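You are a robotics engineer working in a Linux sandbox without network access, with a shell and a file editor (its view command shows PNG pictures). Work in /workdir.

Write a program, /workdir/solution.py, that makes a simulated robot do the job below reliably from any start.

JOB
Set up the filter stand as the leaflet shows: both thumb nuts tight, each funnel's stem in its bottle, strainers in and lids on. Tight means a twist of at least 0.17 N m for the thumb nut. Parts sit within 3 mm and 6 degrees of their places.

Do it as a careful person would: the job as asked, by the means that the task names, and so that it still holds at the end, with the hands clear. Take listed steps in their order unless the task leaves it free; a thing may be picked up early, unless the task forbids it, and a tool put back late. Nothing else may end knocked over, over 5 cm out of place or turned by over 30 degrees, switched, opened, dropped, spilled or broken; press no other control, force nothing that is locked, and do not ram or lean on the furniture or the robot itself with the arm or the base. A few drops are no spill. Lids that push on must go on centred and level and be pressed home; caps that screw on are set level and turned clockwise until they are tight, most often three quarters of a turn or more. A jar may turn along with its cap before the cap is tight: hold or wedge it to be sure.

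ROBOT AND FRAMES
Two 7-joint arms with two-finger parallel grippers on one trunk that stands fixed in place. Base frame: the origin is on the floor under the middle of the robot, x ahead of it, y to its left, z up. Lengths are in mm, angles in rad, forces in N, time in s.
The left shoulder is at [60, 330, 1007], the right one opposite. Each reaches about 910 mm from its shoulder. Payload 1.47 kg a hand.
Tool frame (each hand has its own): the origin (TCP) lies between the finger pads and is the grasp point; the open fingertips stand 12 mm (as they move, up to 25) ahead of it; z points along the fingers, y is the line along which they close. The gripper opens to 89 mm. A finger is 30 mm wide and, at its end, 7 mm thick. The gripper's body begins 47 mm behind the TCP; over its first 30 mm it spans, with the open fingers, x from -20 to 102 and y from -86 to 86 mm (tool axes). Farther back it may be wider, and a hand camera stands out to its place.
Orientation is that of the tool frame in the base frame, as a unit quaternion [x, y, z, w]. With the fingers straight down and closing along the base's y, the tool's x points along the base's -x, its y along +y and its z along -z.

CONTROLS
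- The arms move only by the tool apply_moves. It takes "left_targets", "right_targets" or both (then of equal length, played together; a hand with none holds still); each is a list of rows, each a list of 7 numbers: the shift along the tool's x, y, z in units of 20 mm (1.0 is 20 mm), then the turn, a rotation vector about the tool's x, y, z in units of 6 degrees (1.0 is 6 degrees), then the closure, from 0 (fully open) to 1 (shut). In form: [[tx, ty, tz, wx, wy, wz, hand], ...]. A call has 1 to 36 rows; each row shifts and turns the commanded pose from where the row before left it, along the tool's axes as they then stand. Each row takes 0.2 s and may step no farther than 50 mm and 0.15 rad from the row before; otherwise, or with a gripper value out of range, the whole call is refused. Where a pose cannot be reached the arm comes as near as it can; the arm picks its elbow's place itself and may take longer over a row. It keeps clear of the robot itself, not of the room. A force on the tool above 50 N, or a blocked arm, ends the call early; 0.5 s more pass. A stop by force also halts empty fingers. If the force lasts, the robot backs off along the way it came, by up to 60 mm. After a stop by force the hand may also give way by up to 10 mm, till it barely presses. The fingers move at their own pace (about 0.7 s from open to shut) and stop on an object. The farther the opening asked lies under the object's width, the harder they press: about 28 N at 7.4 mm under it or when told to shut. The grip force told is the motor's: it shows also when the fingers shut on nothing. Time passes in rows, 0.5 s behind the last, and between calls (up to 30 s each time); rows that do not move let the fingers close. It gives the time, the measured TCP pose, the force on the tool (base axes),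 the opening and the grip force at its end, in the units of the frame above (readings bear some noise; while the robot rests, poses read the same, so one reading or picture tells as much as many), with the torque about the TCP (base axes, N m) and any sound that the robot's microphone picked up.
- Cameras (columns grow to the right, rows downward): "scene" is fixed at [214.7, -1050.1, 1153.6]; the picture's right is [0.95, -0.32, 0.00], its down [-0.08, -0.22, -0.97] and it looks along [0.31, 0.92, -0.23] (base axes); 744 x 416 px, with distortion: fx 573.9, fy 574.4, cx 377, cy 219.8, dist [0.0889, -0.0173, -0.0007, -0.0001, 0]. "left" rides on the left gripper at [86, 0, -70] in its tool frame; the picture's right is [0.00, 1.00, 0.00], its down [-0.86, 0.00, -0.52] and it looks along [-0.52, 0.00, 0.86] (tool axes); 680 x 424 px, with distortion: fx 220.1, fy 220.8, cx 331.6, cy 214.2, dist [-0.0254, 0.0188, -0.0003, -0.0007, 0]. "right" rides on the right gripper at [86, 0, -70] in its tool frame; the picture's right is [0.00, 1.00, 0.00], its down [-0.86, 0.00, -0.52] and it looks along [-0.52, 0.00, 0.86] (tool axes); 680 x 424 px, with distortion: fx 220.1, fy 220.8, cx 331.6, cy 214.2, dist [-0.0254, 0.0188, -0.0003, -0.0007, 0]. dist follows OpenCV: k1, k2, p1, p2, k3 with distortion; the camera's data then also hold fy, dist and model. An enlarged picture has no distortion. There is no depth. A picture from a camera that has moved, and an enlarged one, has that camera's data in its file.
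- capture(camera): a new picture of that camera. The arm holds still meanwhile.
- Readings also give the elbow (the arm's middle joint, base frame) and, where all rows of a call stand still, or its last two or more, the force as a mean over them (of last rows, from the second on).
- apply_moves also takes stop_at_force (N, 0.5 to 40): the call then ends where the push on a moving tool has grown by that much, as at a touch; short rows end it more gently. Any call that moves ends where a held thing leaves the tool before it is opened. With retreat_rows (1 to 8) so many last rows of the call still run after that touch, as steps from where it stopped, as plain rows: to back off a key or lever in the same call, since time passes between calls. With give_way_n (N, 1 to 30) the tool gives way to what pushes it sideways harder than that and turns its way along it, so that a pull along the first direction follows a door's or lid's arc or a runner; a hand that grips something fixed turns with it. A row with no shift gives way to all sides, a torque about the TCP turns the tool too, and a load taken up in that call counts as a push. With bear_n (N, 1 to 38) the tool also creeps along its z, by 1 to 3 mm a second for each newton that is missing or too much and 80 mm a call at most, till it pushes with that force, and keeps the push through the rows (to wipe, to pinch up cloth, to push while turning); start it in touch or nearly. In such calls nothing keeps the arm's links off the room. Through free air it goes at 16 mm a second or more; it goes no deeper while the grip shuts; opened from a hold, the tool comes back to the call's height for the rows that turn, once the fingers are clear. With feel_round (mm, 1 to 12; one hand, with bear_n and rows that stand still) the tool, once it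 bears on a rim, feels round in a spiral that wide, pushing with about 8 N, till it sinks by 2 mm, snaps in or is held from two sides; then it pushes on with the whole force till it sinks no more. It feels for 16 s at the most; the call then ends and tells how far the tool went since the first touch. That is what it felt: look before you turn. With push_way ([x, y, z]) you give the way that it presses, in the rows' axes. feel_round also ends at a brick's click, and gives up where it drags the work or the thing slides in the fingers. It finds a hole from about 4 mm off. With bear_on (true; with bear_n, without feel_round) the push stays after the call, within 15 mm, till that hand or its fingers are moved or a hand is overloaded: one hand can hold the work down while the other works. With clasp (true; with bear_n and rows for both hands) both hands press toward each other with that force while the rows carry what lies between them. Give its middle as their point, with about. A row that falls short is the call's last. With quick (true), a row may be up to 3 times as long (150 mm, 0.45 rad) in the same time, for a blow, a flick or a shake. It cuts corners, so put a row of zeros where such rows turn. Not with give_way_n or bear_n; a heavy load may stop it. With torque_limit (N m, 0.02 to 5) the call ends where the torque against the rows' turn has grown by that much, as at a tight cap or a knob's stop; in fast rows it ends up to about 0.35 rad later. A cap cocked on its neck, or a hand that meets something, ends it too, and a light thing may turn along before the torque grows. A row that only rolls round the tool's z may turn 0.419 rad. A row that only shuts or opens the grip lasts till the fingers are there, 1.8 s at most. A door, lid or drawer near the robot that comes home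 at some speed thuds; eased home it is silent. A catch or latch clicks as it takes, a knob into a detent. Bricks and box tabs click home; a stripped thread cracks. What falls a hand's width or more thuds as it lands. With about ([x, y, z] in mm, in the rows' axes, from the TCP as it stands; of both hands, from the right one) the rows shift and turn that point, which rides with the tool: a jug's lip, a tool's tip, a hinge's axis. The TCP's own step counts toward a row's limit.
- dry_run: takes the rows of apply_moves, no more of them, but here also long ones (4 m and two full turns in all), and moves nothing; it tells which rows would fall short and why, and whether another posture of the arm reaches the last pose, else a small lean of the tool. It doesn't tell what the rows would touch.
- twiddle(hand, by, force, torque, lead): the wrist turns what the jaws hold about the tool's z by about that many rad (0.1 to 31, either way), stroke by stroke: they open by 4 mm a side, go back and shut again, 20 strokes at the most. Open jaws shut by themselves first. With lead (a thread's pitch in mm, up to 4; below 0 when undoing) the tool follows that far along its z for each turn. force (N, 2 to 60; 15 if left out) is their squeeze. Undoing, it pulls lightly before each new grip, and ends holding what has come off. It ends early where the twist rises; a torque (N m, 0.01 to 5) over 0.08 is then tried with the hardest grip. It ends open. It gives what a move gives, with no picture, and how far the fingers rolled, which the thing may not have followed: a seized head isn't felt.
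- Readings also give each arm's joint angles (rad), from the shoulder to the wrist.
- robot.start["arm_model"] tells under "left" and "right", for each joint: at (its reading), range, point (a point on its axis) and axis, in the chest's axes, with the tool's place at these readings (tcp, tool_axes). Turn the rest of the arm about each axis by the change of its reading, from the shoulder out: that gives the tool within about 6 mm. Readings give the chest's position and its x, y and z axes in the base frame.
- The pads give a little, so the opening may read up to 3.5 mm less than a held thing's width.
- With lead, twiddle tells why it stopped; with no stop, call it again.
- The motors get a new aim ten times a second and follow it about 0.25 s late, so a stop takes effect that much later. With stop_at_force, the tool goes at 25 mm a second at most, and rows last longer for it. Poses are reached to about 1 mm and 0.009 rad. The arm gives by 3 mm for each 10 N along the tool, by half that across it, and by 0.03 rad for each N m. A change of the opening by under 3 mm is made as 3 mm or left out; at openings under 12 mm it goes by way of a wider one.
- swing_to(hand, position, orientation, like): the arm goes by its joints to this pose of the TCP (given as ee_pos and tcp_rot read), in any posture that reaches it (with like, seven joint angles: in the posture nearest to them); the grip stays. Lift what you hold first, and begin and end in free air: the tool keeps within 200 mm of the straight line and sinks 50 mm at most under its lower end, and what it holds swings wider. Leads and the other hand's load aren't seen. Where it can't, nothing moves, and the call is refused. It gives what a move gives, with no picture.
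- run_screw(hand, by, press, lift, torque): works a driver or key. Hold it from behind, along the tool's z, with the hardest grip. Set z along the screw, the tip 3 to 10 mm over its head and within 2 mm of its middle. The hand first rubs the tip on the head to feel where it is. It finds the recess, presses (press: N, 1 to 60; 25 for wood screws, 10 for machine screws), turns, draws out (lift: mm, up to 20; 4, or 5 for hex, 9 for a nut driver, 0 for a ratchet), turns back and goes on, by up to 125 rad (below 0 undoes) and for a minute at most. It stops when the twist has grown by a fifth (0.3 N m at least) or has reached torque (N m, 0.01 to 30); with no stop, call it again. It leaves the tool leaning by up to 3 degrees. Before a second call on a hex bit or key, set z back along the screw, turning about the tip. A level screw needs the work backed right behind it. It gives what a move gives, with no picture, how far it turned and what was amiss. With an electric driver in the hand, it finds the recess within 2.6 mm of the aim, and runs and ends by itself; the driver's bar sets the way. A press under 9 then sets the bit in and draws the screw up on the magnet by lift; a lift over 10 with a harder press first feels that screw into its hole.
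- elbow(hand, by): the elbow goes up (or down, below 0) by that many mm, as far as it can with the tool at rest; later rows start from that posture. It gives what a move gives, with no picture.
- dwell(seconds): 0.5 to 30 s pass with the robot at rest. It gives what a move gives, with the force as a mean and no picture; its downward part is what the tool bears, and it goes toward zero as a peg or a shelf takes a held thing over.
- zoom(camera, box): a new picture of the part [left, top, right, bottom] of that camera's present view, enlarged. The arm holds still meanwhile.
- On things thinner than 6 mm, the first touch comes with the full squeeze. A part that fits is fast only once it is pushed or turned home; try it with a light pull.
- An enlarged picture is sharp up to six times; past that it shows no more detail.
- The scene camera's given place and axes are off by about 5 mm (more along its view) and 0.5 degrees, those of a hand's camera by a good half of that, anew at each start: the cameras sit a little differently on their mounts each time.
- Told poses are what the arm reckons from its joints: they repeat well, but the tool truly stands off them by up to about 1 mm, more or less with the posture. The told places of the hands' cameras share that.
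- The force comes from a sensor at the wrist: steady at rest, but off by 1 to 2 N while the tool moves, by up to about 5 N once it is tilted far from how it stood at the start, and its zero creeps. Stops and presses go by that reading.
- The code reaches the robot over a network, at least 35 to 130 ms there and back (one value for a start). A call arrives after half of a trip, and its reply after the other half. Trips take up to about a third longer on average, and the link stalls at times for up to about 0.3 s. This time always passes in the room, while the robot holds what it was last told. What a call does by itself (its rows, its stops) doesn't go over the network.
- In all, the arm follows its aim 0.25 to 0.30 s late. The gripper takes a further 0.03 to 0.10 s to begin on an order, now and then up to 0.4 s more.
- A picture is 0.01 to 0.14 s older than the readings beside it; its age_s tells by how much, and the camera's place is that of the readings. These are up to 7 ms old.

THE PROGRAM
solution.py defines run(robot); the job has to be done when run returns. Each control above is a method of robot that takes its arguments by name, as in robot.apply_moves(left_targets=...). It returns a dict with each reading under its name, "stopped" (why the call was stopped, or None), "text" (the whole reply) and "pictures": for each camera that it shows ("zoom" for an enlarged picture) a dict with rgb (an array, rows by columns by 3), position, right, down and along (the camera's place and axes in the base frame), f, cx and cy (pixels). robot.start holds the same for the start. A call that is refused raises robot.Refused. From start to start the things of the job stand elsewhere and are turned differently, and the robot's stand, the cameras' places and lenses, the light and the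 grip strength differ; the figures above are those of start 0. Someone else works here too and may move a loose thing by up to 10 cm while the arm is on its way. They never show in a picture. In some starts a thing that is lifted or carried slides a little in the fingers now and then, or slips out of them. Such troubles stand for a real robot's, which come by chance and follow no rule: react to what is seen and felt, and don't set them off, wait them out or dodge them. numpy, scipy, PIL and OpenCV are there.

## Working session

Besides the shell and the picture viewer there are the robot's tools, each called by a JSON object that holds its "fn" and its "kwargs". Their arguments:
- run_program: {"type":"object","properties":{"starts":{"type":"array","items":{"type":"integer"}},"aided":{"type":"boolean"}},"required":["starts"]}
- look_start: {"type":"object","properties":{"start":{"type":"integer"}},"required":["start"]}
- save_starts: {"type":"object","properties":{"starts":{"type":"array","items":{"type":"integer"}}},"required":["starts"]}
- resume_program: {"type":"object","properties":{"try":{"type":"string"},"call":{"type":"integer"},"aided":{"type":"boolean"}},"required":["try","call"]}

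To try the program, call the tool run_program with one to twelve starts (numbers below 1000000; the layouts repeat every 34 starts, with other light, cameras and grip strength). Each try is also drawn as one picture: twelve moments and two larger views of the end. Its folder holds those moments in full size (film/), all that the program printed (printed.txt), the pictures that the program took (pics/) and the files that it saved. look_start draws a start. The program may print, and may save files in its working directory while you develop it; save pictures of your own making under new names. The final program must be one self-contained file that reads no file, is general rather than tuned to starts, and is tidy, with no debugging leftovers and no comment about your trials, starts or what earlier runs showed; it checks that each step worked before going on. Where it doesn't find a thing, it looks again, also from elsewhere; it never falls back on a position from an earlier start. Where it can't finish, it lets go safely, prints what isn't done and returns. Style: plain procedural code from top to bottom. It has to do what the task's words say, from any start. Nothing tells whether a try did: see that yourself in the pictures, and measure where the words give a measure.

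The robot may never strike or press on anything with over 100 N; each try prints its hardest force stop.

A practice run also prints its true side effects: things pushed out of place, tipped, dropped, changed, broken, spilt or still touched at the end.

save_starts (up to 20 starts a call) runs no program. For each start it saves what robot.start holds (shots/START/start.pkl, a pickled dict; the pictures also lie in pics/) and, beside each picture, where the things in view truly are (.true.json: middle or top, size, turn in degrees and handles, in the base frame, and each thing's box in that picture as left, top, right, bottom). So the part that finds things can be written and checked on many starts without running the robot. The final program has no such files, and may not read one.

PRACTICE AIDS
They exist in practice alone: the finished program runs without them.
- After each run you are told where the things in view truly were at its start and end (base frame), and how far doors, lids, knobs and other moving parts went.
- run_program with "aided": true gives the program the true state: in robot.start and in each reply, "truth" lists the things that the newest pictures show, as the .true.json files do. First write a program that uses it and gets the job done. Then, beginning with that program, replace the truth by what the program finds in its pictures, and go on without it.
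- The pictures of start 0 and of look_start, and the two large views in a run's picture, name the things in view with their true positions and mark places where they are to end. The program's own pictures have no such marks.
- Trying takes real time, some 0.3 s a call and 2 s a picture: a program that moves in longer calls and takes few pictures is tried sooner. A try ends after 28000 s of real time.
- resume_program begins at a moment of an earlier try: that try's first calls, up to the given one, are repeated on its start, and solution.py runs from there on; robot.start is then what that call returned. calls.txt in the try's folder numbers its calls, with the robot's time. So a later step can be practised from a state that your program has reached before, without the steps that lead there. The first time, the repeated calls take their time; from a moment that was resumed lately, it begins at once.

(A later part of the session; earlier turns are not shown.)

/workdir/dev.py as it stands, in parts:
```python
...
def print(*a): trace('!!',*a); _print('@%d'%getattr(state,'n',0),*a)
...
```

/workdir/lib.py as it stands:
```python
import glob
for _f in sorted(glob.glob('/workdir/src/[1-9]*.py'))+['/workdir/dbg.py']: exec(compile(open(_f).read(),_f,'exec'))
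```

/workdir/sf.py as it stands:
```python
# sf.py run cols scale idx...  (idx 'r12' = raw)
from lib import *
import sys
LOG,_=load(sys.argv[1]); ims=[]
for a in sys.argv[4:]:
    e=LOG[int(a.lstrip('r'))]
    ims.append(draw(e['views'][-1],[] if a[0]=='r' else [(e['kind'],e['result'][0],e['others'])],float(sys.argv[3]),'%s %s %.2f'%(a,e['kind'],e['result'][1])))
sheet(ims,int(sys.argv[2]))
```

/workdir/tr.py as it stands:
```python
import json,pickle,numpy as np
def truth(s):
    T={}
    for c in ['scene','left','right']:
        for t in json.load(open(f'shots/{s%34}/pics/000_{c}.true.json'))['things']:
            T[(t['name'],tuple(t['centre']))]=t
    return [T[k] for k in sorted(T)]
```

```bash
cd /workdir && cut -c1-230 runs/009_start23/trace.txt | sed -n '/===== bottle 1\|===== bottle -1/,$p' | head -120
```

```text
===== bottle -1 @37
 grip right tilt 0 along 0 head 90 31 0.2s
   #38 50s travel r 14 [502.6, -173.6, 879.8] F [0.1, 0.3, 0.0] T [-0.05, 0.01, 0.0] w 64.0 0.0 Ey -287 J [ 2.17  0.08  0.86 -1.29] 
  fit26 @39 seen_loose bottle [ 501.74 -175.01  740.  ] r[0. 0. 0.] d [-0.7 -1.8  0. ] s 0.57 n 528
   #40 51s take r 2 [501.0, -175.0, 861.0] F [0.0, 0.2, 0.5] T [-0.03, 0.0, -0.01] w 64.0 0.1 Ey -283 J [ 2.21  0.09  0.8  -1.3 ] 
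   #41 54s take r 13 [501.4, -175.5, 800.5] F [-0.1, -0.1, 0.4] T [0.02, -0.02, 0.0] w 64.0 0.0 Ey -253 J [ 2.24  0.21  0.65 -1.38] 
  fit27 @42 seen_loose bottle [ 501.7  -175.32  740.  ] r[0. 0. 0.] d [-0.  -0.3  0. ] s 0.59 n 516
   #43 56s set_opening r 4 [501.6, -175.4, 800.9] F [0.4, 0.1, 0.8] T [-0.02, -0.03, -0.01] w 48.1 23.3 Ey -254 J [ 2.24  0.21  0.65 -1.38] 
   #44 58s take r 3 [501.2, -175.5, 819.2] F [-0.2, 0.2, -0.5] T [-0.03, -0.02, -0.01] w 48.1 23.1 Ey -263 J [ 2.24  0.17  0.69 -1.36] 
   #45 62s travel r 16 [552.8, -45.5, 850.3] F [0.0, 0.1, -0.7] T [-0.02, 0.0, 0.0] w 48.1 23.5 Ey -197 J [ 1.77  0.27  0.93 -0.2 ] 
  fit28 @46 look_in_hand bottle [550.73 -44.43 789.32] r[ -0.26   0.39 -58.88] d [-2.   1.1 -0.1] s 0.60 n 510
 inhand [-0.94 -1.84  0.08] [ 0.12 -0.26  0.  ]
  fit29 @47 look_at_seat base [550.97 -11.58 740.  ] r[ 0.    0.   90.56] d [-1.8 -2.3  0. ] s 0.66 n 594
   #48 63s settle r 2 [552.3, -48.1, 829.1] F [-0.2, 0.0, -0.6] T [0.0, -0.03, -0.01] w 48.1 23.2 Ey -194 J [ 1.8   0.29  0.88 -0.2 ] 
   #49 64s settle r 2 [553.3, -48.4, 828.5] F [-0.1, 0.1, -0.8] T [-0.02, -0.01, 0.0] w 48.1 23.7 Ey -194 J [ 1.8   0.29  0.87 -0.2 ] 
   #50 65s settle r 2 [553.3, -48.3, 828.5] F [-0.1, 0.1, -0.7] T [-0.01, -0.02, -0.01] w 48.1 23.2 Ey -194 J [ 1.8   0.29  0.87 -0.2 ] 
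   #51 68s insert r 8 [552.4, -48.5, 818.6] F [-2.0, -1.0, 5.2] T [-0.13, 0.15, 0.0] w 48.1 23.6 Ey -192 J [ 1.81  0.3   0.85 -0.21] 
 depth [-0.49  0.16 -0.39]
   #52 69s let_go r 2 [552.3, -48.5, 818.7] F [-0.2, 0.1, 0.7] T [-0.06, 0.02, -0.01] w 48.1 23.4 Ey -192 J [ 1.81  0.29  0.85 -0.21] 
   #53 70s set_opening r 3 [552.3, -48.5, 818.7] F [0.0, 0.3, 0.1] T [-0.06, 0.0, 0.0] w 57.2 0.1 Ey -192 J [ 1.81  0.29  0.85 -0.21] 
   #54 72s let_go r 7 [552.4, -48.9, 878.8] F [0.1, 0.0, 0.1] T [0.0, 0.02, -0.01] w 57.2 0.1 Ey -205 J [ 1.76  0.25  0.98 -0.18] 
   #55 73s sits_well r 2 [552.9, -49.1, 898.6] F [-0.1, -0.1, 0.1] T [0.01, -0.01, -0.01] w 57.2 0.0 Ey -211 J [ 1.74  0.23  1.03 -0.18] 
  fit30 @56 sits_well bottle [551.86 -46.69 758.  ] r[  0.     0.   -58.88] d [1.  0.7 0. ] s 0.68 n 470
===== bottle 1 @56
 grip right tilt 0 along 0 head 60 91 0.2s
   #57 76s travel r 10 [414.7, -238.5, 880.4] F [0.0, -0.1, 0.4] T [0.01, 0.01, 0.0] w 64.5 0.0 Ey -378 J [ 2.54 -0.21  0.84 -0.63] 
  fit31 @58 seen_loose bottle [ 413.73 -239.46  740.  ] r[0. 0. 0.] d [-1.  -1.2  0. ] s 0.60 n 530
   #59 78s take r 2 [413.8, -239.3, 861.3] F [-0.1, -0.1, 0.3] T [0.01, -0.02, 0.0] w 64.5 0.1 Ey -369 J [ 2.56 -0.19  0.77 -0.65] 
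   #60 81s take r 14 [414.0, -239.4, 801.2] F [0.0, -0.1, 0.4] T [0.01, -0.01, -0.01] w 64.5 0.1 Ey -323 J [ 2.62 -0.03  0.55 -0.78] 
  fit32 @61 seen_loose bottle [ 413.4  -239.58  740.  ] r[0. 0. 0.] d [-0.3 -0.1  0. ] s 0.56 n 520
   #62 83s set_opening r 4 [414.1, -239.4, 801.4] F [0.0, 0.0, 0.4] T [-0.01, -0.01, 0.0] w 47.2 27.2 Ey -324 J [ 2.62 -0.03  0.55 -0.78] 
   #63 84s take r 3 [414.5, -239.7, 819.2] F [0.0, 0.4, -0.7] T [-0.07, 0.0, -0.01] w 47.2 28.1 Ey -338 J [ 2.61 -0.1   0.61 -0.73] 
   #64 89s travel r 18 [550.7, 24.1, 851.6] F [0.0, 0.2, -0.5] T [-0.02, 0.0, 0.0] w 47.2 27.6 Ey -174 J [ 1.59  0.26  1.   -1.12] 
  fit33 @65 look_in_hand bottle [549.61  22.32 790.01] r[-0.73  0.01 30.25] d [-1.1 -1.2 -0.2] s 0.50 n 500
 inhand [-0.65 -1.25  0.2 ] [-0.12 -0.64  0.  ]
  fit34 @66 look_at_seat base [550.81 -12.73 740.  ] r[ 0.    0.   90.61] d [-0.2 -1.2  0. ] s 0.73 n 484
   #67 90s settle r 2 [552.0, 24.2, 830.2] F [0.1, 0.3, -0.7] T [-0.05, 0.0, -0.01] w 47.2 27.6 Ey -167 J [ 1.6   0.31  0.96 -1.15] 
   #68 93s insert r 9 [552.6, 24.1, 819.6] F [-3.8, -3.2, 6.3] T [-0.14, 0.05, -0.02] w 47.2 27.5 Ey -164 J [ 1.6   0.32  0.94 -1.15] 
 depth [ 0.82 -0.34 -0.  ]
   #69 94s let_go r 2 [552.9, 23.4, 819.9] F [-1.6, -0.8, -0.7] T [-0.04, 0.04, -0.01] w 47.2 27.2 Ey -166 J [ 1.6   0.32  0.94 -1.15] 
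   #70 96s set_opening r 3 [553.2, 24.6, 819.9] F [-0.1, 0.0, 0.2] T [-0.01, -0.03, -0.01] w 57.5 0.1 Ey -165 J [ 1.61  0.31  0.93 -1.15] 
   #71 98s let_go r 7 [553.2, 24.4, 880.3] F [-0.3, 0.1, 0.3] T [-0.02, -0.05, 0.0] w 57.5 0.1 Ey -179 J [ 1.56  0.26  1.06 -1.12] 
   #72 99s sits_well r 2 [552.5, 24.6, 900.1] F [0.3, -0.3, 0.0] T [0.06, 0.04, -0.01] w 57.5 0.1 Ey -184 J [ 1.53  0.25  1.11 -1.1 ] 
  fit35 @73 sits_well bottle [551.51  23.73 758.  ] r[ 0.    0.   30.25] d [0.3 0.8 0. ] s 0.69 n 474
===== post -1 @73
 grip right tilt 0 along 0 head 117 91 0.1s
   #74 102s travel r 10 [629.2, -208.8, 965.7] F [-0.1, 0.3, 0.4] T [-0.05, -0.01, -0.01] w 29.7 0.2 Ey -260 J [ 1.54  0.19  1.23 -1.96] 
  fit36 @75 seen_loose post [ 628.53 -211.01  746.  ] r[  0.     0.   -63.83] d [-0.4 -2.1  0. ] s 0.65 n 408
   #76 103s take r 2 [628.3, -210.7, 947.3] F [0.1, 0.1, 0.4] T [-0.02, 0.01, 0.0] w 29.7 0.2 Ey -257 J [ 1.59  0.21  1.18 -1.96] 
   #77 107s take r 15 [628.7, -210.5, 878.3] F [-0.1, 0.2, 0.6] T [-0.03, -0.03, 0.0] w 29.7 0.0 Ey -249 J [ 1.69  0.25  1.01 -1.98] 
  fit37 @78 seen_loose post [ 628.8 -212.   746. ] r[  0.     0.   -63.76] d [ 0.3 -1.   0. ] s 0.61 n 398
   #79 108s settle r 2 [628.5, -211.3, 878.5] F [-0.2, 0.4, 0.5] T [-0.06, -0.03, -0.01] w 29.7 0.0 Ey -249 J [ 1.69  0.24  1.01 -1.98] 
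   #80 109s settle r 2 [629.5, -211.4, 878.3] F [-0.2, 0.4, 0.4] T [-0.06, -0.03, 0.0] w 29.7 0.0 Ey -250 J [ 1.69  0.25  1.02 -1.98] 
   #81 110s settle r 2 [629.1, -212.7, 878.4] F [-0.2, 0.2, 0.5] T [-0.03, -0.03, -0.01] w 29.7 0.1 Ey -250 J [ 1.69  0.25  1.01 -1.98] 
   #82 112s set_opening r 4 [628.1, -212.2, 878.7] F [-0.1, 0.2, 0.4] T [0.01, -0.07, -0.01] w 14.0 22.9 Ey -250 J [ 1.69  0.24  1.01 -1.98] 
   #83 114s take r 5 [628.6, -212.7, 916.9] F [-0.1, 0.3, -0.5] T [-0.04, -0.01, -0.01] w 14.0 22.4 Ey -257 J [ 1.64  0.22  1.1  -1.96] 
   #84 117s travel r 12 [551.4, -100.4, 923.0] F [-0.4, 0.0, -0.2] T [0.0, -0.07, 0.0] w 14.0 22.7 Ey -243 J [ 1.82  0.17  1.06 -1.26] 
  fit38 @85 look_in_hand post [551.12 -99.86 788.88] r[  1.16   0.52 -89.35] d [-0.3  0.6 -1.4] s 0.65 n 399
 inhand [-1.58 -1.18  1.43] [-0.43  1.04  0.  ]
  fit39 @86 look_at_seat base [551.17 -12.25 740.  ] r[ 0.    0.   90.63] d [0.4 0.5 0. ] s 0.75 n 356
   #87 118s settle r 2 [552.9, -98.4, 902.1] F [0.0, 0.0, -0.1] T [0.0, 0.0, -0.01] w 14.0 22.8 Ey -234 J [ 1.82  0.18  1.02 -1.26] 
   #88 121s insert r 14 [554.0, -98.4, 894.4] F [-0.1, -0.2, -0.5] T [-0.01, 0.0, 0.0] w 14.0 23.3 Ey -233 J [ 1.83  0.18  1.   -1.26] ["stopped in row 9 (right hand): the force on the tool changed by as much as was asked; the com
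   #89 122s insert r 3 [553.1, -98.1, 904.2] F [0.0, 0.2, -0.6] T [-0.03, 0.0, -0.01] w 14.0 22.9 Ey -235 J [ 1.82  0.17  1.02 -1.25] 
   #90 123s travel r 2 [553.7, -98.5, 924.4] F [-0.1, -0.1, -0.4] T [-0.01, -0.02, -0.01] w 14.0 22.8 Ey -239 J [ 1.77  0.16  1.1  -1.25] 
  fit40 @91 look_in_hand post [ 550.5  -101.34  790.99] r[ -1.24   0.28 -89.36] d [-1.  -0.3  0.7] s 0.64 n 398
 inhand [ 0.48  0.16 -0.64] [ 0.57 -0.38  0.  ]
  fit41 @92 look_at_seat base [551.02 -12.22 740.  ] r[ 0.    0.   90.66] d [-0.1  0.   0. ] s 0.76 n 386
   #93 125s settle r 2 [552.9, -98.6, 901.8] F [0.1, 0.3, -0.7] T [-0.04, 0.01, -0.01] w 14.0 22.8 Ey -236 J [ 1.83  0.16  1.01 -1.25] 
   #94 128s insert r 15 [553.4, -98.9, 878.6] F [-1.6, -0.6, 5.5] T [-0.11, 0.11, 0.01] w 14.0 22.8 Ey -231 J [ 1.86  0.18  0.96 -1.26] 
 depth [-0.14 -0.2  -0.86]
   #95 129s let_go r 2 [553.3, -98.9, 878.7] F [-0.4, 0.1, 0.8] T [-0.06, -0.01, 0.0] w 14.0 22.7 Ey -231 J [ 1.86  0.18  0.96 -1.26] 
   #96 131s set_opening r 3 [553.3, -98.9, 878.7] F [-0.3, 0.5, 0.4] T [-0.08, -0.05, 0.0] w 23.2 0.1 Ey -231 J [ 1.86  0.18  0.96 -1.26] 
   #97 133s let_go r 8 [553.5, -98.8, 946.8] F [0.0, 0.3, 0.3] T [-0.04, -0.01, -0.01] w 23.2 0.0 Ey -247 J [ 1.76  0.13  1.12 -1.23] 
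   #98 134s sits_well r 2 [553.4, -98.7, 966.7] F [-0.3, 0.2, 0.4] T [-0.02, -0.05, -0.01] w 23.2 0.1 Ey -250 J [ 1.72  0.12  1.18 -1.22] 
  fit42 @99 sits_well post [ 552.11 -100.77  746.  ] r[  0.     0.   -89.36] d [ 0.2 -0.4  0. ] s 0.54 n 419
===== post 1 @99
 grip right tilt 0 along 0 head 27 91 0.1s
   #100 137s travel r 9 [655.9, -262.3, 965.4] F [-0.2, 0.3, 0.3] T [-0.06, -0.04, 0.0] w 30.5 0.0 Ey -250 J [ 1.43  0.34  1.3  -0.56] 
  fit43 @101 seen_loose post [ 655.49 -262.5   746.  ] r[  0.     0.   -63.09] d [-1. -1.  0.] s 0.66 n 409
   #102 138s take r 2 [654.9, -262.0, 946.6] F [-0.3, 0.2, 0.4] T [-0.04, -0.05, 0.0] w 30.5 0.1 Ey -249 J [ 1.48  0.34  1.23 -0.56] 
   #103 142s take r 15 [655.8, -262.5, 879.7] F [-0.4, 0.3, 0.2] T [-0.04, -0.06, -0.01] w 30.5 0.0 Ey -238 J [ 1.58  0.4   1.08 -0.6 ] 
  fit44 @104 seen_loose post [ 655.07 -262.78  746.  ] r[  0.     0.   -62.66] d [-0.4 -0.3  0. ] s 0.69 n 397
   #105 143s settle r 2 [654.7, -261.9, 879.0] F [-0.1, 0.2, 0.1] T [-0.04, -0.02, -0.01] w 30.5 0.1 Ey -238 J [ 1.59  0.4   1.08 -0.61] 
   #106 144s settle r 2 [655.5, -263.5, 879.1] F [0.0, 0.1, 0.3] T [-0.02, -0.01, -0.01] w 30.5 0.1 Ey -237 J [ 1.59  0.4   1.08 -0.61] 
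   #107 146s settle r 2 [654.7, -261.9, 878.9] F [0.1, 0.3, 0.3] T [-0.03, 0.02, -0.01] w 30.5 0.1 Ey -238 J [ 1.59  0.4   1.08 -0.61] 
   #108 147s set_opening r 4 [654.7, -262.2, 879.0] F [-0.2, -0.2, 0.2] T [-0.06, -0.1, 0.0] w 14.0 24.2 Ey -238 J [ 1.59  0.4   1.08 -0.61] 
   #109 149s take r 5 [655.3, -263.4, 917.6] F [0.0, 0.2, -0.2] T [-0.03, 0.0, -0.02] w 14.0 24.3 Ey -245 J [ 1.53  0.37  1.18 -0.59] 
   #110 154s travel r 20 [550.6, 75.3, 923.2] F [-0.5, 0.1, 0.0] T [-0.04, -0.07, 0.0] w 14.0 24.5 Ey -166 J [ 1.31  0.25  1.23 -1.03] 
  fit45 @111 look_in_hand post [550.24  76.92 789.29] r[ 0.8  -0.41  0.62] d [-0.3  1.2 -0.9] s 0.57 n 399
 inhand [-0.17 -1.27  0.93] [-0.47  0.64  0.  ]
  fit46 @112 look_at_seat base [551.05 -12.5  740.  ] r[ 0.    0.   90.59] d [ 0.  -0.3  0. ] s 0.57 n 606
   #113 155s settle r 2 [552.2, 76.1, 901.9] F [-0.2, 0.4, -0.1] T [-0.06, -0.04, 0.0] w 14.0 23.6 Ey -160 J [ 1.31  0.24  1.21 -1.02] 
   #114 156s settle r 2 [552.1, 76.0, 901.6] F [0.0, 0.1, -0.5] T [-0.02, -0.01, 0.0] w 14.0 24.1 Ey -161 J [ 1.31  0.25  1.21 -1.03] 
   #115 158s settle r 2 [551.4, 76.1, 902.3] F [-0.4, 0.3, -0.5] T [-0.05, -0.06, -0.01] w 14.0 23.7 Ey -160 J [ 1.31  0.25  1.21 -1.02] 
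   #116 161s insert r 15 [551.8, 75.6, 879.0] F [-1.3, -0.6, 4.0] T [-0.1, 0.07, 0.0] w 14.0 24.1 Ey -158 J [ 1.35  0.25  1.16 -1.03] 
 depth [-0.03  0.02 -0.91]
   #117 162s let_go r 2 [551.7, 75.6, 879.0] F [-0.4, 0.1, 0.8] T [-0.01, -0.03, 0.0] w 14.0 23.9 Ey -158 J [ 1.35  0.25  1.16 -1.02] 
   #118 164s set_opening r 3 [551.7, 75.6, 879.0] F [-0.2, 0.1, 0.5] T [-0.01, -0.03, 0.0] w 23.2 0.1 Ey -158 J [ 1.35  0.25  1.16 -1.02] 
   #119 166s let_go r 8 [551.5, 75.2, 947.1] F [-0.1, 0.3, 0.4] T [-0.05, -0.02, -0.01] w 23.2 0.1 Ey -168 J [ 1.23  0.22  1.32 -1.  ] 
   #120 167s sits_well r 2 [551.6, 75.3, 966.9] F [-0.1, 0.1, 0.4] T [-0.02, -0.01, 0.0] w 23.2 0.0 Ey -170 J [ 1.17  0.22  1.37 -1.  ] 
  fit47 @121 sits_well post [550.2   75.24 746.  ] r[0.   0.   0.45] d [ 0.1 -0.3  0. ] s 0.57 n 418
===== bridge -1 @121
 grip right tilt 0 along 0 head 81 91 0.0s
   #122 171s travel r 13 [403.3, -40.5, 805.7] F [0.1, 0.3, 0.5] T [-0.04, 0.01, -0.01] w 74.5 0.0 Ey -237 J [ 2.29  0.09  0.67 -0.75] 
  fit48 @123 seen_loose bridge [401.34 -43.12 748.66] r[-1.74  1.47 80.38] d [-2.1 -1.7  1. ] s 0.53 n 1438
   #124 172s take r 2 [401.4, -41.9, 788.2] F [-0.2, 0.2, 0.6] T [-0.03, -0.03, -0.01] w 74.5 0.1 Ey -225 J [ 2.31  0.14  0.62 -0.78] 
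   #125 174s take r 5 [402.0, -42.5, 771.1] F [0.1, 0.1, 0.6] T [-0.02, 0.0, 0.0] w 74.5 0.0 Ey -216 J [ 2.3   0.18  0.58 -0.82] 
  fit49 @126 seen_loose bridge [400.99 -42.98 748.66] r[-1.86  1.48 80.36] d [-0.4  0.1 -0. ] s 0.50 n 1348
   #127 175s settle r 2 [401.3, -42.1, 770.8] F [-0.3, 0.1, 0.4] T [-0.01, -0.04, 0.0] w 74.5 0.0 Ey -215 J [ 2.3   0.18  0.58 -0.82] 
   #128 177s set_opening r 4 [401.4, -42.1, 770.9] F [0.1, 0.0, 0.9] T [-0.01, -0.02, 0.0] w 58.1 23.6 Ey -215 J [ 2.3   0.18  0.58 -0.82] 
   #129 178s take r 3 [400.8, -42.2, 789.4] F [-0.2, 0.2, -0.4] T [-0.03, -0.03, -0.01] w 58.1 23.1 Ey -227 J [ 2.3   0.14  0.63 -0.79] 
   #130 182s travel r 14 [596.9, -11.6, 965.1] F [0.0, -0.1, -0.3] T [0.01, -0.01, -0.01] w 58.1 23.5 Ey -193 J [ 1.29  0.25  1.32 -1.18] 
  fit50 @131 look_in_hand bridge [595.56 -12.03 942.95] r[-0.76 -0.38 90.42] d [-1.5 -0.3  0.1] s 0.48 n 1262
 inhand [-0.25 -1.49 -0.11] [-0.07 -0.14  0.49]
  fit51 @132 look_at_stud post [ 552.32 -100.06  746.  ] r[  0.     0.   -89.36] d [0.2 0.7 0. ] s 0.43 n 38
  fit52 @133 look_at_stud post [550.44  75.53 746.  ] r[0.   0.   0.45] d [0.2 0.3 0. ] s 0.20 n 101
  fit53 @133 look_at_stud post [550.44  75.53 746.  ] r[0.   0.   0.45] d [0.2 0.3 0. ] s 0.20 n 101
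   #134 184s insert r 3 [552.2, -11.5, 950.1] F [-0.2, 0.0, -0.6] T [0.0, -0.04, 0.0] w 58.1 22.9 Ey -207 J [ 1.54  0.21  1.21 -1.15] 
   #135 185s settle r 2 [552.6, -11.6, 942.8] F [0.1, 0.1, -0.8] T [-0.01, 0.01, -0.01] w 58.1 23.4 Ey -205 J [ 1.56  0.21  1.19 -1.15] 
   #136 189s insert r 17 [553.9, -11.0, 914.8] F [-0.8, -0.2, 4.8] T [-0.1, 0.02, -0.01] w 58.1 23.2 Ey -197 J [ 1.6   0.24  1.12 -1.16] 
```

View /workdir/runs/009_start23/film.png

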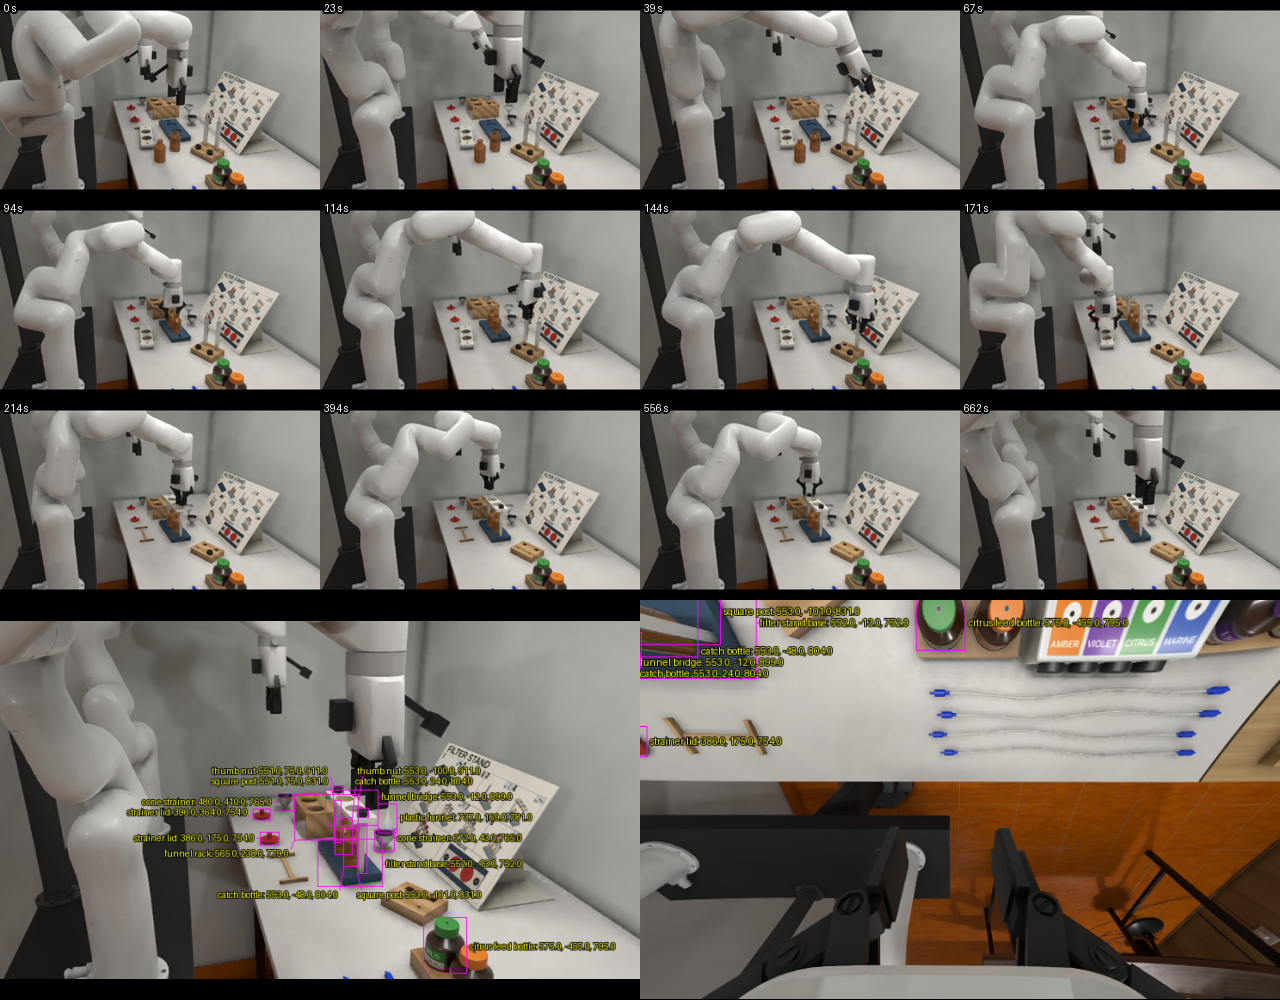

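```bash
cd /workdir && cut -c1-330 runs/009_start23/trace.txt | sed -n '/#136 /,/#222 /p' | sed 's/ T \[[^]]*\]//; s/ Ey .* J \[[^]]*\]//'; grep -n '#88 ' runs/009_start23/trace.txt
```

```text
   #136 189s insert r 17 [553.9, -11.0, 914.8] F [-0.8, -0.2, 4.8] w 58.1 23.2 
 depth [0.99 0.89 0.16]
   #137 190s let_go r 2 [553.9, -11.0, 914.8] F [-0.4, -0.1, 0.7] w 58.1 23.8 
   #138 192s set_opening r 3 [553.9, -11.0, 914.8] F [-0.2, 0.1, 0.4] w 67.5 0.0 
   #139 193s let_go r 3 [553.5, -10.5, 931.6] F [0.0, 0.2, 0.2] w 67.5 0.0 
   #140 194s sits_well r 2 [554.1, -11.2, 952.2] F [-0.2, 0.3, 0.4] w 67.5 0.0 
  fit54 @141 sits_well bridge [551.44 -11.8  892.5 ] r[ 0.   0.  90.7] d [-0.9 -0.4  0. ] s 0.44 n 1394
===== nut -1 @141
 grip right tilt 0 along 0 head -3 31 0.4s
   #142 196s travel r 2 [553.5, -11.1, 973.6] F [-0.2, 0.1, 0.3] w 39.7 0.1 
   #143 198s swivel r 0 [553.7, -10.9, 974.1] F [-0.4, -0.2, 0.0] w 39.7 0.0 
   #144 199s swivel r 0 [553.9, -11.4, 974.0] F [-0.1, -0.1, 0.2] w 39.7 0.2 
   #145 203s travel r 18 [587.1, -229.8, 828.1] F [-0.4, 0.0, 0.4] w 39.7 0.0 
  fit55 @146 seen_loose nut [ 586.38 -230.51  766.  ] r[  0.     0.   -62.64] d [-1.  -0.5  0. ] s 0.65 n 168
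   #147 204s take r 2 [586.1, -229.7, 809.5] F [0.0, 0.1, 0.6] w 39.7 0.1 
   #148 206s take r 5 [585.9, -230.5, 791.8] F [-0.3, 0.3, 0.3] w 39.7 0.1 
  fit56 @149 seen_loose nut [ 586.06 -230.65  766.  ] r[  0.     0.   -62.64] d [-0.3 -0.1  0. ] s 0.60 n 166
   #150 208s set_opening r 4 [586.0, -230.6, 792.1] F [-0.5, 0.2, 0.3] w 24.8 26.1 
   #151 209s take r 3 [585.5, -230.7, 810.3] F [-0.2, 0.2, 0.0] w 24.8 26.0 
   #152 212s travel r 11 [551.5, -100.0, 969.2] F [-0.2, 0.2, 0.7] w 24.8 26.3 
  fit57 @153 look_in_hand nut [552.02 -97.7  943.32] r[  0.55  -0.18 -29.73] d [0.4 2.1 0.2] s 0.66 n 166
 inhand [ 1.35 -1.63 -0.21] [ 0.09  0.12 -0.  ]
  fit58 @154 look_at_stud post [552.41 -99.41 746.  ] r[  0.     0.   -89.36] d [0.1 0.6 0. ] s 0.59 n 73
   #155 214s settle r 2 [551.6, -101.4, 946.2] F [-0.1, 0.0, 0.6] w 24.8 26.2 
   #156 216s insert r 7 [552.1, -101.2, 938.6] F [-0.8, -0.4, 3.8] w 24.8 26.0 
 depth [-0.02  0.35  8.21]
== screw @156
   #157 280s screw_down r 0 [554.4, -100.9, 936.6] F [0.0, 0.1, 0.4] w 38.1 0.0 ['fingers rolled: 18.5', 'strokes: 7']
   #158 340s screw_down r 0 [553.0, -100.9, 934.1] F [0.1, 0.2, 0.4] w 38.1 0.1 ['fingers rolled: 15.708', 'strokes: 6']
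   #159 374s screw_down r 0 [553.6, -100.9, 933.9] F [0.0, 0.3, 0.6] w 37.5 0.0 ['fingers rolled: 3.595', 'strokes: 4', 'stopped: the twist at the wrist rose to the torque asked for']
   #160 375s let_go r 2 [553.6, -100.9, 933.9] F [-0.2, 0.2, 0.7] w 37.5 0.1 
   #161 377s set_opening r 3 [553.6, -100.9, 933.9] F [-0.1, 0.1, 0.6] w 33.5 0.1 
   #162 378s let_go r 3 [553.0, -100.9, 951.0] F [-0.3, 0.2, 0.8] w 33.5 0.0 
   #163 379s sits_well r 2 [553.4, -101.3, 971.4] F [-0.3, 0.3, 0.6] w 33.5 0.1 
  fit59 @164 sits_well nut [ 551.56 -100.34  904.5 ] r[  0.     0.   -29.26] d [-0.8 -1.3  0. ] s 0.69 n 166
===== nut 1 @164
 grip right tilt 0 along 0 head -3 31 0.4s
   #165 383s travel r 12 [615.0, -283.4, 828.5] F [-0.1, 0.1, 0.7] w 40.5 0.1 
  fit60 @166 seen_loose nut [ 614.03 -283.    766.  ] r[  0.     0.   -62.64] d [-1.1  0.5  0. ] s 0.63 n 169
   #167 384s take r 2 [613.2, -282.5, 810.2] F [-0.2, 0.0, 0.6] w 40.5 0.1 
   #168 386s take r 5 [614.0, -282.7, 792.5] F [0.0, 0.2, 0.5] w 40.5 0.1 
  fit61 @169 seen_loose nut [ 613.99 -283.03  766.  ] r[  0.     0.   -62.64] d [-0. -0.  0.] s 0.62 n 166
   #170 388s set_opening r 4 [614.1, -282.7, 792.6] F [-0.1, 0.0, 0.5] w 24.8 24.0 
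   #171 389s take r 3 [613.5, -282.7, 810.3] F [-0.2, 0.1, 0.4] w 24.8 24.0 
   #172 394s travel r 20 [550.3, 75.4, 967.3] F [-0.2, 0.1, 0.5] w 24.8 23.6 
  fit62 @173 look_in_hand nut [549.67  77.47 940.69] r[  0.05  -0.14 -29.39] d [-0.6  2.2 -0. ] s 0.65 n 166
 inhand [ 0.55 -2.14  0.01] [0.19 0.05 0.  ]
  fit63 @174 look_at_stud post [550.41  76.59 746.  ] r[0.   0.   0.45] d [-0.   1.1  0. ] s 0.48 n 85
   #175 395s settle r 2 [550.7, 74.7, 945.6] F [-0.2, 0.2, 0.1] w 24.8 24.0 
   #176 397s insert r 6 [550.7, 74.9, 939.1] F [-0.6, -0.1, 3.7] w 24.8 23.9 
 depth [-0.37  0.42  7.99]
== screw @176
   #177 461s screw_down r 0 [550.4, 75.2, 935.8] F [-0.1, 0.2, 1.0] w 38.1 0.0 ['fingers rolled: 18.326', 'strokes: 7']
   #178 522s screw_down r 0 [550.2, 73.6, 933.2] F [0.0, 0.1, 0.6] w 38.1 0.1 ['fingers rolled: 15.882', 'strokes: 6']
   #179 556s screw_down r 0 [551.1, 74.3, 932.5] F [-0.2, 0.3, 1.0] w 37.5 0.0 ['fingers rolled: 3.578', 'strokes: 4', 'stopped: the twist at the wrist rose to the torque asked for']
   #180 557s let_go r 2 [551.1, 74.3, 932.5] F [-0.2, 0.3, 0.9] w 37.5 0.0 
   #181 558s set_opening r 3 [551.1, 74.2, 932.5] F [-0.3, 0.3, 0.9] w 33.5 0.0 
   #182 560s let_go r 3 [550.9, 74.8, 950.4] F [-0.4, 0.2, 0.6] w 33.5 0.0 
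   #183 561s sits_well r 2 [550.7, 74.2, 970.3] F [-0.1, 0.3, 1.0] w 33.5 0.0 
  fit64 @184 sits_well nut [549.8  75.3 904.5] r[  0.     0.   -28.92] d [-0.2 -1.7  0. ] s 0.66 n 166
===== funnel -1 @184
 grip left tilt 0 along 0 head -60 -89 0.3s
   #185 566s travel r 21 [419.8, -469.9, 1100.3] F [0.0, 0.4, 0.9] w 33.5 0.1 
   #186 568s swivel l 0 [430.6, 299.4, 1100.6] F [-0.3, 0.1, 0.1] w 88.8 0.0 
   #187 569s swivel l 0 [430.7, 299.8, 1100.0] F [-0.3, -0.1, 0.1] w 88.8 0.0 
   #188 572s travel l 15 [687.5, 127.3, 870.2] F [-0.3, 0.1, 0.1] w 69.9 0.0 
  fit65 @189 seen_loose funnel [692.21 129.15 740.  ] r[0. 0. 0.] d [4.4 1.6 0. ] s 0.08 n 724
   #190 575s travel l 10 [629.3, 120.5, 1060.4] F [-0.2, 0.5, 0.0] w 88.8 0.1 
   #193 577s swivel l 0 [629.4, 120.4, 1060.2] F [-0.2, 0.2, -0.1] w 88.8 0.0 
   #194 580s travel l 9 [420.0, 99.8, 1059.8] F [0.0, 0.3, -0.4] w 88.8 0.1 
  fit66 @192 find funnel [527.77 201.49 750.  ] r[0. 0. 0.] d [4.3 6.  0. ] s 0.17 n 2181
  fit67 @195 find funnel [602.93 201.87 750.  ] r[0. 0. 0.] d [2.9 4.9 0. ] s 0.15 n 2229
  fit68 @195 find funnel [728.62 164.18 740.  ] r[0. 0. 0.] d [2.6 0.2 0. ] s 0.21 n 2397
 grip left tilt 8 along 0 head -45 -89 0.3s
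   #197 584s travel l 15 [728.2, 165.2, 870.8] F [0.0, 0.1, -0.3] w 69.9 0.1 
  fit69 @198 seen_loose funnel [723.88 159.04 740.  ] r[0. 0. 0.] d [-4.7 -5.1  0. ] s 0.08 n 726
   #199 587s travel l 9 [630.0, 120.1, 1059.7] F [-0.4, 0.1, -0.1] w 88.8 0.1 
   #202 590s travel l 8 [629.3, 320.0, 1061.1] F [-0.3, 0.2, -0.4] w 88.8 0.0 
  fit70 @204 find funnel [534.43 283.64 750.  ] r[0. 0. 0.] d [3.4 1.1 0. ] s 0.16 n 723
  fit71 @204 find funnel [527.48 201.84 750.  ] r[0. 0. 0.] d [-5.   1.8  0. ] s 0.13 n 1227
 grip left tilt 0 along 0 head 0 -89 0.6s
   #205 594s travel l 9 [534.9, 283.4, 879.0] F [-0.1, 0.0, -0.2] w 69.9 0.1 
  fit72 @206 seen_loose funnel [528.6  279.78 750.  ] r[0. 0. 0.] d [-5.8 -3.9  0. ] s 0.17 n 660
   #207 595s take l 2 [528.9, 279.6, 860.5] F [-0.3, 0.1, -0.4] w 69.9 0.1 
   #208 596s take l 5 [529.1, 279.7, 841.5] F [-0.1, -0.2, -0.3] w 69.9 0.1 
  fit73 @209 seen_loose funnel [529.84 280.52 750.  ] r[0. 0. 0.] d [1.2 0.7 0. ] s 0.21 n 652
   #210 598s settle l 2 [530.2, 280.6, 841.5] F [-0.4, -0.1, -0.1] w 69.9 0.2 
   #211 600s set_opening l 4 [530.2, 280.5, 841.6] F [-0.2, -0.2, 0.0] w 44.8 0.0 
!! With a funnel: the fingers did not shut on the funnel.
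   #212 601s set_opening l 2 [530.2, 280.5, 841.6] F [-0.4, -0.3, -0.2] w 50.8 0.0 
   #213 603s free_hands l 7 [530.0, 280.6, 901.7] F [0.0, 0.1, -0.7] w 50.8 0.0 
 grip left tilt 8 along 0 head 0 -89 0.7s
   #214 605s travel l 2 [529.5, 280.1, 880.4] F [-0.2, 0.1, -0.3] w 69.9 0.0 
  fit74 @215 seen_loose funnel [527.18 279.91 750.  ] r[0. 0. 0.] d [-2.7 -0.6  0. ] s 0.20 n 682
   #216 606s take l 2 [526.0, 279.7, 862.1] F [-0.3, 0.0, -0.1] w 69.9 0.1 
   #217 608s take l 5 [526.5, 279.7, 843.1] F [0.1, 0.1, -0.2] w 69.9 0.1 
  fit75 @218 seen_loose funnel [522.02 279.54 750.  ] r[0. 0. 0.] d [-5.2 -0.4  0. ] s 0.21 n 660
   #219 609s settle l 2 [521.8, 279.8, 843.6] F [-0.2, -0.4, -0.6] w 69.9 0.0 
   #220 611s set_opening l 4 [521.8, 279.9, 843.7] F [-0.3, -0.4, -0.4] w 44.8 0.1 
!! With a funnel: the fingers did not shut on the funnel.
   #221 612s set_opening l 2 [521.8, 279.8, 843.7] F [-0.3, -0.3, -0.6] w 50.8 0.0 
   #222 614s free_hands l 7 [520.9, 280.3, 903.5] F [-0.3, -0.3, -0.2] w 50.8 0.1 
105:   #88 121s insert r 14 [554.0, -98.4, 894.4] F [-0.1, -0.2, -0.5] T [-0.01, 0.0, 0.0] w 14.0 23.3 Ey -233 J [ 1.83  0.18  1.   -1.26] ["stopped in row 9 (right hand): the force on the tool changed by as much as was asked; the commanded pose now lies on the row's line, as far along as the tool got"]
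```

```bash
cd /workdir && python3 sf.py 009 3 0.75 65 r68 68 69 r69 72 && python3 -c "
import cv2;print(cv2.imread('/workdir/v/a.png').shape)"; sed -n '1,/===== bottle/p' runs/009_start23/trace.txt | grep fit | cut -c1-150
```

```text
(634, 1530, 3)
  fit0 @9 calibrate fingers [ 420.6    98.75 1058.74] r[169.33 -24.59  42.57] d [-0.2 -3.1 -0.5] s 0.90 n 91
  fit1 @26 calibrate fingers [ 418.99 -127.63 1059.53] r[-169.83  -21.26  -42.3 ] d [ 0.1  0.7 -0.6] s 0.83 n 91
  fit2 @11 find base [552.8   -9.24 740.  ] r[ 0.    0.   90.65] d [0.8 0.  0. ] s 0.34 n 5856
  fit3 @10 find rack [565.09 241.68 740.  ] r[ 0.    0.   90.57] d [ 0.1 12.2  0. ] s 0.39 n 5715
  fit4 @10 find bridge [403.44 -41.38 747.66] r[-2.02  1.44 80.51] d [-0.1 -0.6  0.2] s 0.47 n 4596
  fit5 @20 find lid [386.81 177.73 740.  ] r[0. 0. 0.] d [-0.2  0.2  0. ] s 0.57 n 696
  fit6 @11 find lid [396.05 367.48 740.  ] r[0. 0. 0.] d [ 0.  -0.5  0. ] s 0.62 n 594
  fit7 @28 find bottle [ 414.69 -238.24  740.  ] r[0. 0. 0.] d [-0.8 -0.2  0. ] s 0.48 n 1116
  fit8 @37 find bottle [ 502.39 -173.25  740.  ] r[0. 0. 0.] d [-1.6  0.3  0. ] s 0.47 n 1611
  fit9 @36 find bottle [ 541.08 -494.92  740.  ] r[0. 0. 0.] d [-0.4 -3.4  0. ] s 0.10 n 1080
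  fit10 @34 find bottle [ 570.66 -521.68  740.  ] r[0. 0. 0.] d [-2.3 -1.7  0. ] s 0.09 n 1473
  fit11 @30 find strainer [673.01  46.19 740.  ] r[0. 0. 0.] d [-0.5  0.7  0. ] s 0.37 n 2442
  fit12 @17 find strainer [480.13 413.34 740.  ] r[0. 0. 0.] d [ 0.1 -1.2  0. ] s 0.38 n 2211
  fit13 @11 find strainer [605.25 282.67 778.  ] r[0. 0. 0.] d [0.8 1.7 0. ] s 0.22 n 2238
  fit14 @11 find funnel [604.46 281.64 750.  ] r[0. 0. 0.] d [-0.   0.6  0. ] s 0.35 n 2172
  fit15 @17 find funnel [687.83 127.57 740.  ] r[0. 0. 0.] d [ 0.8 -0.4  0. ] s 0.31 n 2388
  fit16 @28 find nut [ 615.11 -283.54  766.  ] r[0. 0. 0.] d [ 0.1 -0.5  0. ] s 0.53 n 531
  fit17 @36 find nut [ 587.41 -230.04  766.  ] r[0. 0. 0.] d [-0.6  0.5  0. ] s 0.68 n 534
  fit18 @11 find nut [294.17 280.82 740.  ] r[0. 0. 0.] d [0.2 2.8 0. ] s 0.10 n 345
  fit19 @30 find nut [ 775.64 -244.31  766.  ] r[0. 0. 0.] d [1.6 1.2 0. ] s 0.22 n 534
  fit20 @20 find nut [285.22 278.51 766.  ] r[0. 0. 0.] d [-1.3 -2.5  0. ] s 0.18 n 177
  fit21 @28 find nut [ 620.03 -281.72  740.  ] r[0. 0. 0.] d [0.5 1.3 0. ] s 0.12 n 510
  fit22 @28 find_posts post [ 574.98 -305.53  746.  ] r[  0.     0.   117.36] d [ 1.7 -0.5  0. ] s 0.03 n 1731
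  fit23 @34 find_posts post [ 542.64 -250.13  746.  ] r[  0.     0.   117.36] d [-3.1  1.6  0. ] s 0.05 n 1836
  fit24 @36 find_posts post [ 628.89 -208.88  746.  ] r[  0.     0.   -62.64] d [-0.3 -0.3  0. ] s 0.33 n 1848
  fit25 @31 find_posts post [ 656.45 -261.55  746.  ] r[  0.     0.   -62.64] d [-0.3  0.3  0. ] s 0.42 n 1221
```

View /workdir/v/a.png

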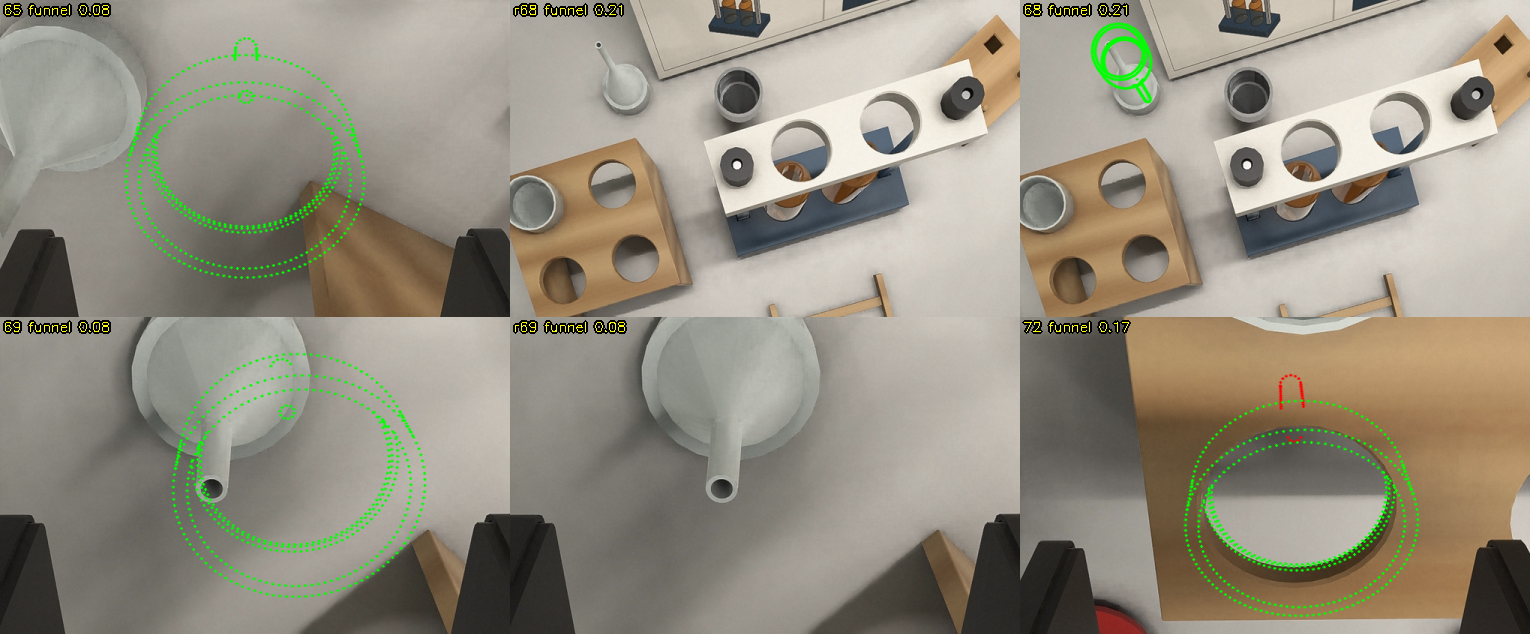

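```bash
cd /workdir && python3 sf.py 009 2 1.0 r15 15 r12 r14; python3 - <<'E'
from tr import truth
for s in range(34):
    T=truth(s)
    print(s,[(t['name'][:9],t['foot_top_z']) for t in T if t['name'] in('plastic funnel','cone strainer')])
print(truth(23)[8:12])
E
```

```text
0 [('cone stra', [740.0, 791.0]), ('cone stra', [778.0, 829.0]), ('plastic f', [740.0, 822.0]), ('plastic f', [750.0, 832.0])]
1 [('cone stra', [740.0, 791.0]), ('cone stra', [740.0, 791.0]), ('plastic f', [740.0, 822.0]), ('plastic f', [740.0, 822.0])]
2 [('cone stra', [740.0, 791.0]), ('cone stra', [740.0, 791.0]), ('plastic f', [740.0, 822.0]), ('plastic f', [740.0, 822.0])]
3 [('cone stra', [778.0, 829.0]), ('cone stra', [740.0, 791.0]), ('plastic f', [750.0, 832.0]), ('plastic f', [750.0, 832.0])]
4 [('cone stra', [740.0, 791.0]), ('cone stra', [740.0, 791.0]), ('plastic f', [740.0, 822.0]), ('plastic f', [750.0, 832.0])]
5 [('cone stra', [740.0, 791.0]), ('cone stra', [740.0, 791.0]), ('plastic f', [740.0, 822.0]), ('plastic f', [740.0, 822.0])]
6 [('cone stra', [778.0, 829.0]), ('cone stra', [740.0, 791.0]), ('plastic f', [740.0, 822.0]), ('plastic f', [740.0, 822.0])]
7 [('cone stra', [740.0, 791.0]), ('cone stra', [740.0, 791.0]), ('plastic f', [740.0, 822.0]), ('plastic f', [740.0, 822.0])]
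8 [('cone stra', [740.0, 791.0]), ('cone stra', [740.0, 791.0]), ('plastic f', [750.0, 832.0]), ('plastic f', [750.0, 832.0])]
9 [('cone stra', [740.0, 791.0]), ('cone stra', [740.0, 791.0]), ('plastic f', [740.0, 822.0]), ('plastic f', [740.0, 822.0])]
10 [('cone stra', [778.0, 829.0]), ('cone stra', [740.0, 791.0]), ('plastic f', [740.0, 822.0]), ('plastic f', [740.0, 822.0])]
11 [('cone stra', [740.0, 791.0]), ('cone stra', [740.0, 791.0]), ('plastic f', [750.0, 832.0]), ('plastic f', [740.0, 822.0])]
12 [('cone stra', [740.0, 791.0]), ('cone stra', [778.0, 829.0]), ('plastic f', [740.0, 822.0]), ('plastic f', [750.0, 832.0])]
13 [('cone stra', [778.0, 829.0]), ('cone stra', [740.0, 791.0]), ('plastic f', [740.0, 822.0]), ('plastic f', [740.0, 822.0])]
14 [('cone stra', [778.0, 829.0]), ('cone stra', [740.0, 791.0]), ('plastic f', [740.0, 822.0]), ('plastic f', [750.0, 832.0])]
15 [('cone stra', [740.0, 791.0]), ('cone stra', [778.0, 829.0]), ('plastic f', [740.0, 822.0]), ('plastic f', [740.0, 822.0])]
16 [('cone stra', [740.0, 791.0]), ('cone stra', [740.0, 791.0]), ('plastic f', [750.0, 832.0]), ('plastic f', [740.0, 822.0])]
17 [('cone stra', [740.0, 791.0]), ('cone stra', [778.0, 829.0]), ('plastic f', [740.0, 822.0]), ('plastic f', [740.0, 822.0])]
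18 [('cone stra', [740.0, 791.0]), ('cone stra', [740.0, 791.0]), ('plastic f', [750.0, 832.0]), ('plastic f', [740.0, 822.0])]
19 [('cone stra', [740.0, 791.0]), ('cone stra', [740.0, 791.0]), ('plastic f', [740.0, 822.0]), ('plastic f', [740.0, 822.0])]
20 [('cone stra', [740.0, 791.0]), ('cone stra', [778.0, 829.0]), ('plastic f', [740.0, 822.0]), ('plastic f', [740.0, 822.0])]
21 [('cone stra', [740.0, 791.0]), ('cone stra', [740.0, 791.0]), ('plastic f', [740.0, 822.0]), ('plastic f', [750.0, 832.0])]
22 [('cone stra', [778.0, 829.0]), ('cone stra', [740.0, 791.0]), ('plastic f', [740.0, 822.0]), ('plastic f', [740.0, 822.0])]
23 [('cone stra', [740.0, 791.0]), ('cone stra', [740.0, 791.0]), ('plastic f', [750.0, 832.0]), ('plastic f', [740.0, 822.0])]
24 [('cone stra', [740.0, 791.0]), ('cone stra', [740.0, 791.0]), ('plastic f', [740.0, 822.0]), ('plastic f', [740.0, 822.0])]
25 [('cone stra', [740.0, 791.0]), ('cone stra', [740.0, 791.0]), ('plastic f', [750.0, 832.0]), ('plastic f', [740.0, 822.0])]
26 [('cone stra', [740.0, 791.0]), ('cone stra', [740.0, 791.0]), ('plastic f', [740.0, 822.0]), ('plastic f', [750.0, 832.0])]
27 [('cone stra', [778.0, 829.0]), ('cone stra', [740.0, 791.0]), ('plastic f', [740.0, 822.0]), ('plastic f', [740.0, 822.0])]
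28 [('cone stra', [740.0, 791.0]), ('cone stra', [740.0, 791.0]), ('plastic f', [740.0, 822.0]), ('plastic f', [740.0, 822.0])]
29 [('cone stra', [778.0, 829.0]), ('cone stra', [740.0, 791.0]), ('plastic f', [740.0, 822.0]), ('plastic f', [740.0, 822.0])]
30 [('cone stra', [778.0, 829.0]), ('cone stra', [740.0, 791.0]), ('plastic f', [740.0, 822.0]), ('plastic f', [740.0, 822.0])]
31 [('cone stra', [740.0, 791.0]), ('cone stra', [740.0, 791.0]), ('plastic f', [750.0, 832.0]), ('plastic f', [740.0, 822.0])]
32 [('cone stra', [740.0, 791.0]), ('cone stra', [740.0, 791.0]), ('plastic f', [740.0, 822.0]), ('plastic f', [740.0, 822.0])]
33 [('cone stra', [740.0, 791.0]), ('cone stra', [778.0, 829.0]), ('plastic f', [750.0, 832.0]), ('plastic f', [750.0, 832.0])]
[{'name': 'plastic funnel', 'centre': [687.0, 125.0, 781.0], 'size': [54.0, 54.0, 82.0], 'yaw': 3.0, 'tilt': 0, 'foot_top_z': [740.0, 822.0], 'box': [513, 254, 569, 299]}, {'name': 'post block', 'centre': [624.0, -247.0, 756.0], 'size': [110.0, 90.0, 33.0], 'yaw': -62.0, 'tilt': 0, 'foot_top_z': [740.0, 773.0], 'box': [294, 199, 372, 263]}, {'name': 'square post', 'centre': [629.0, -211.0, 831.0], 'size': [14.0, 14.0, 170.0], 'yaw': -62.0, 'tilt': 0, 'foot_top_z': [746.0, 916.0], 'box': [349, 235, 368, 317]}, {'name': 'square post', 'centre': [657.0, -264.0, 831.0], 'size': [14.0, 14.0, 170.0], 'yaw': -62.0, 'tilt': 0, 'foot_top_z': [746.0, 916.0], 'box': [315, 247, 329, 330]}]
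```

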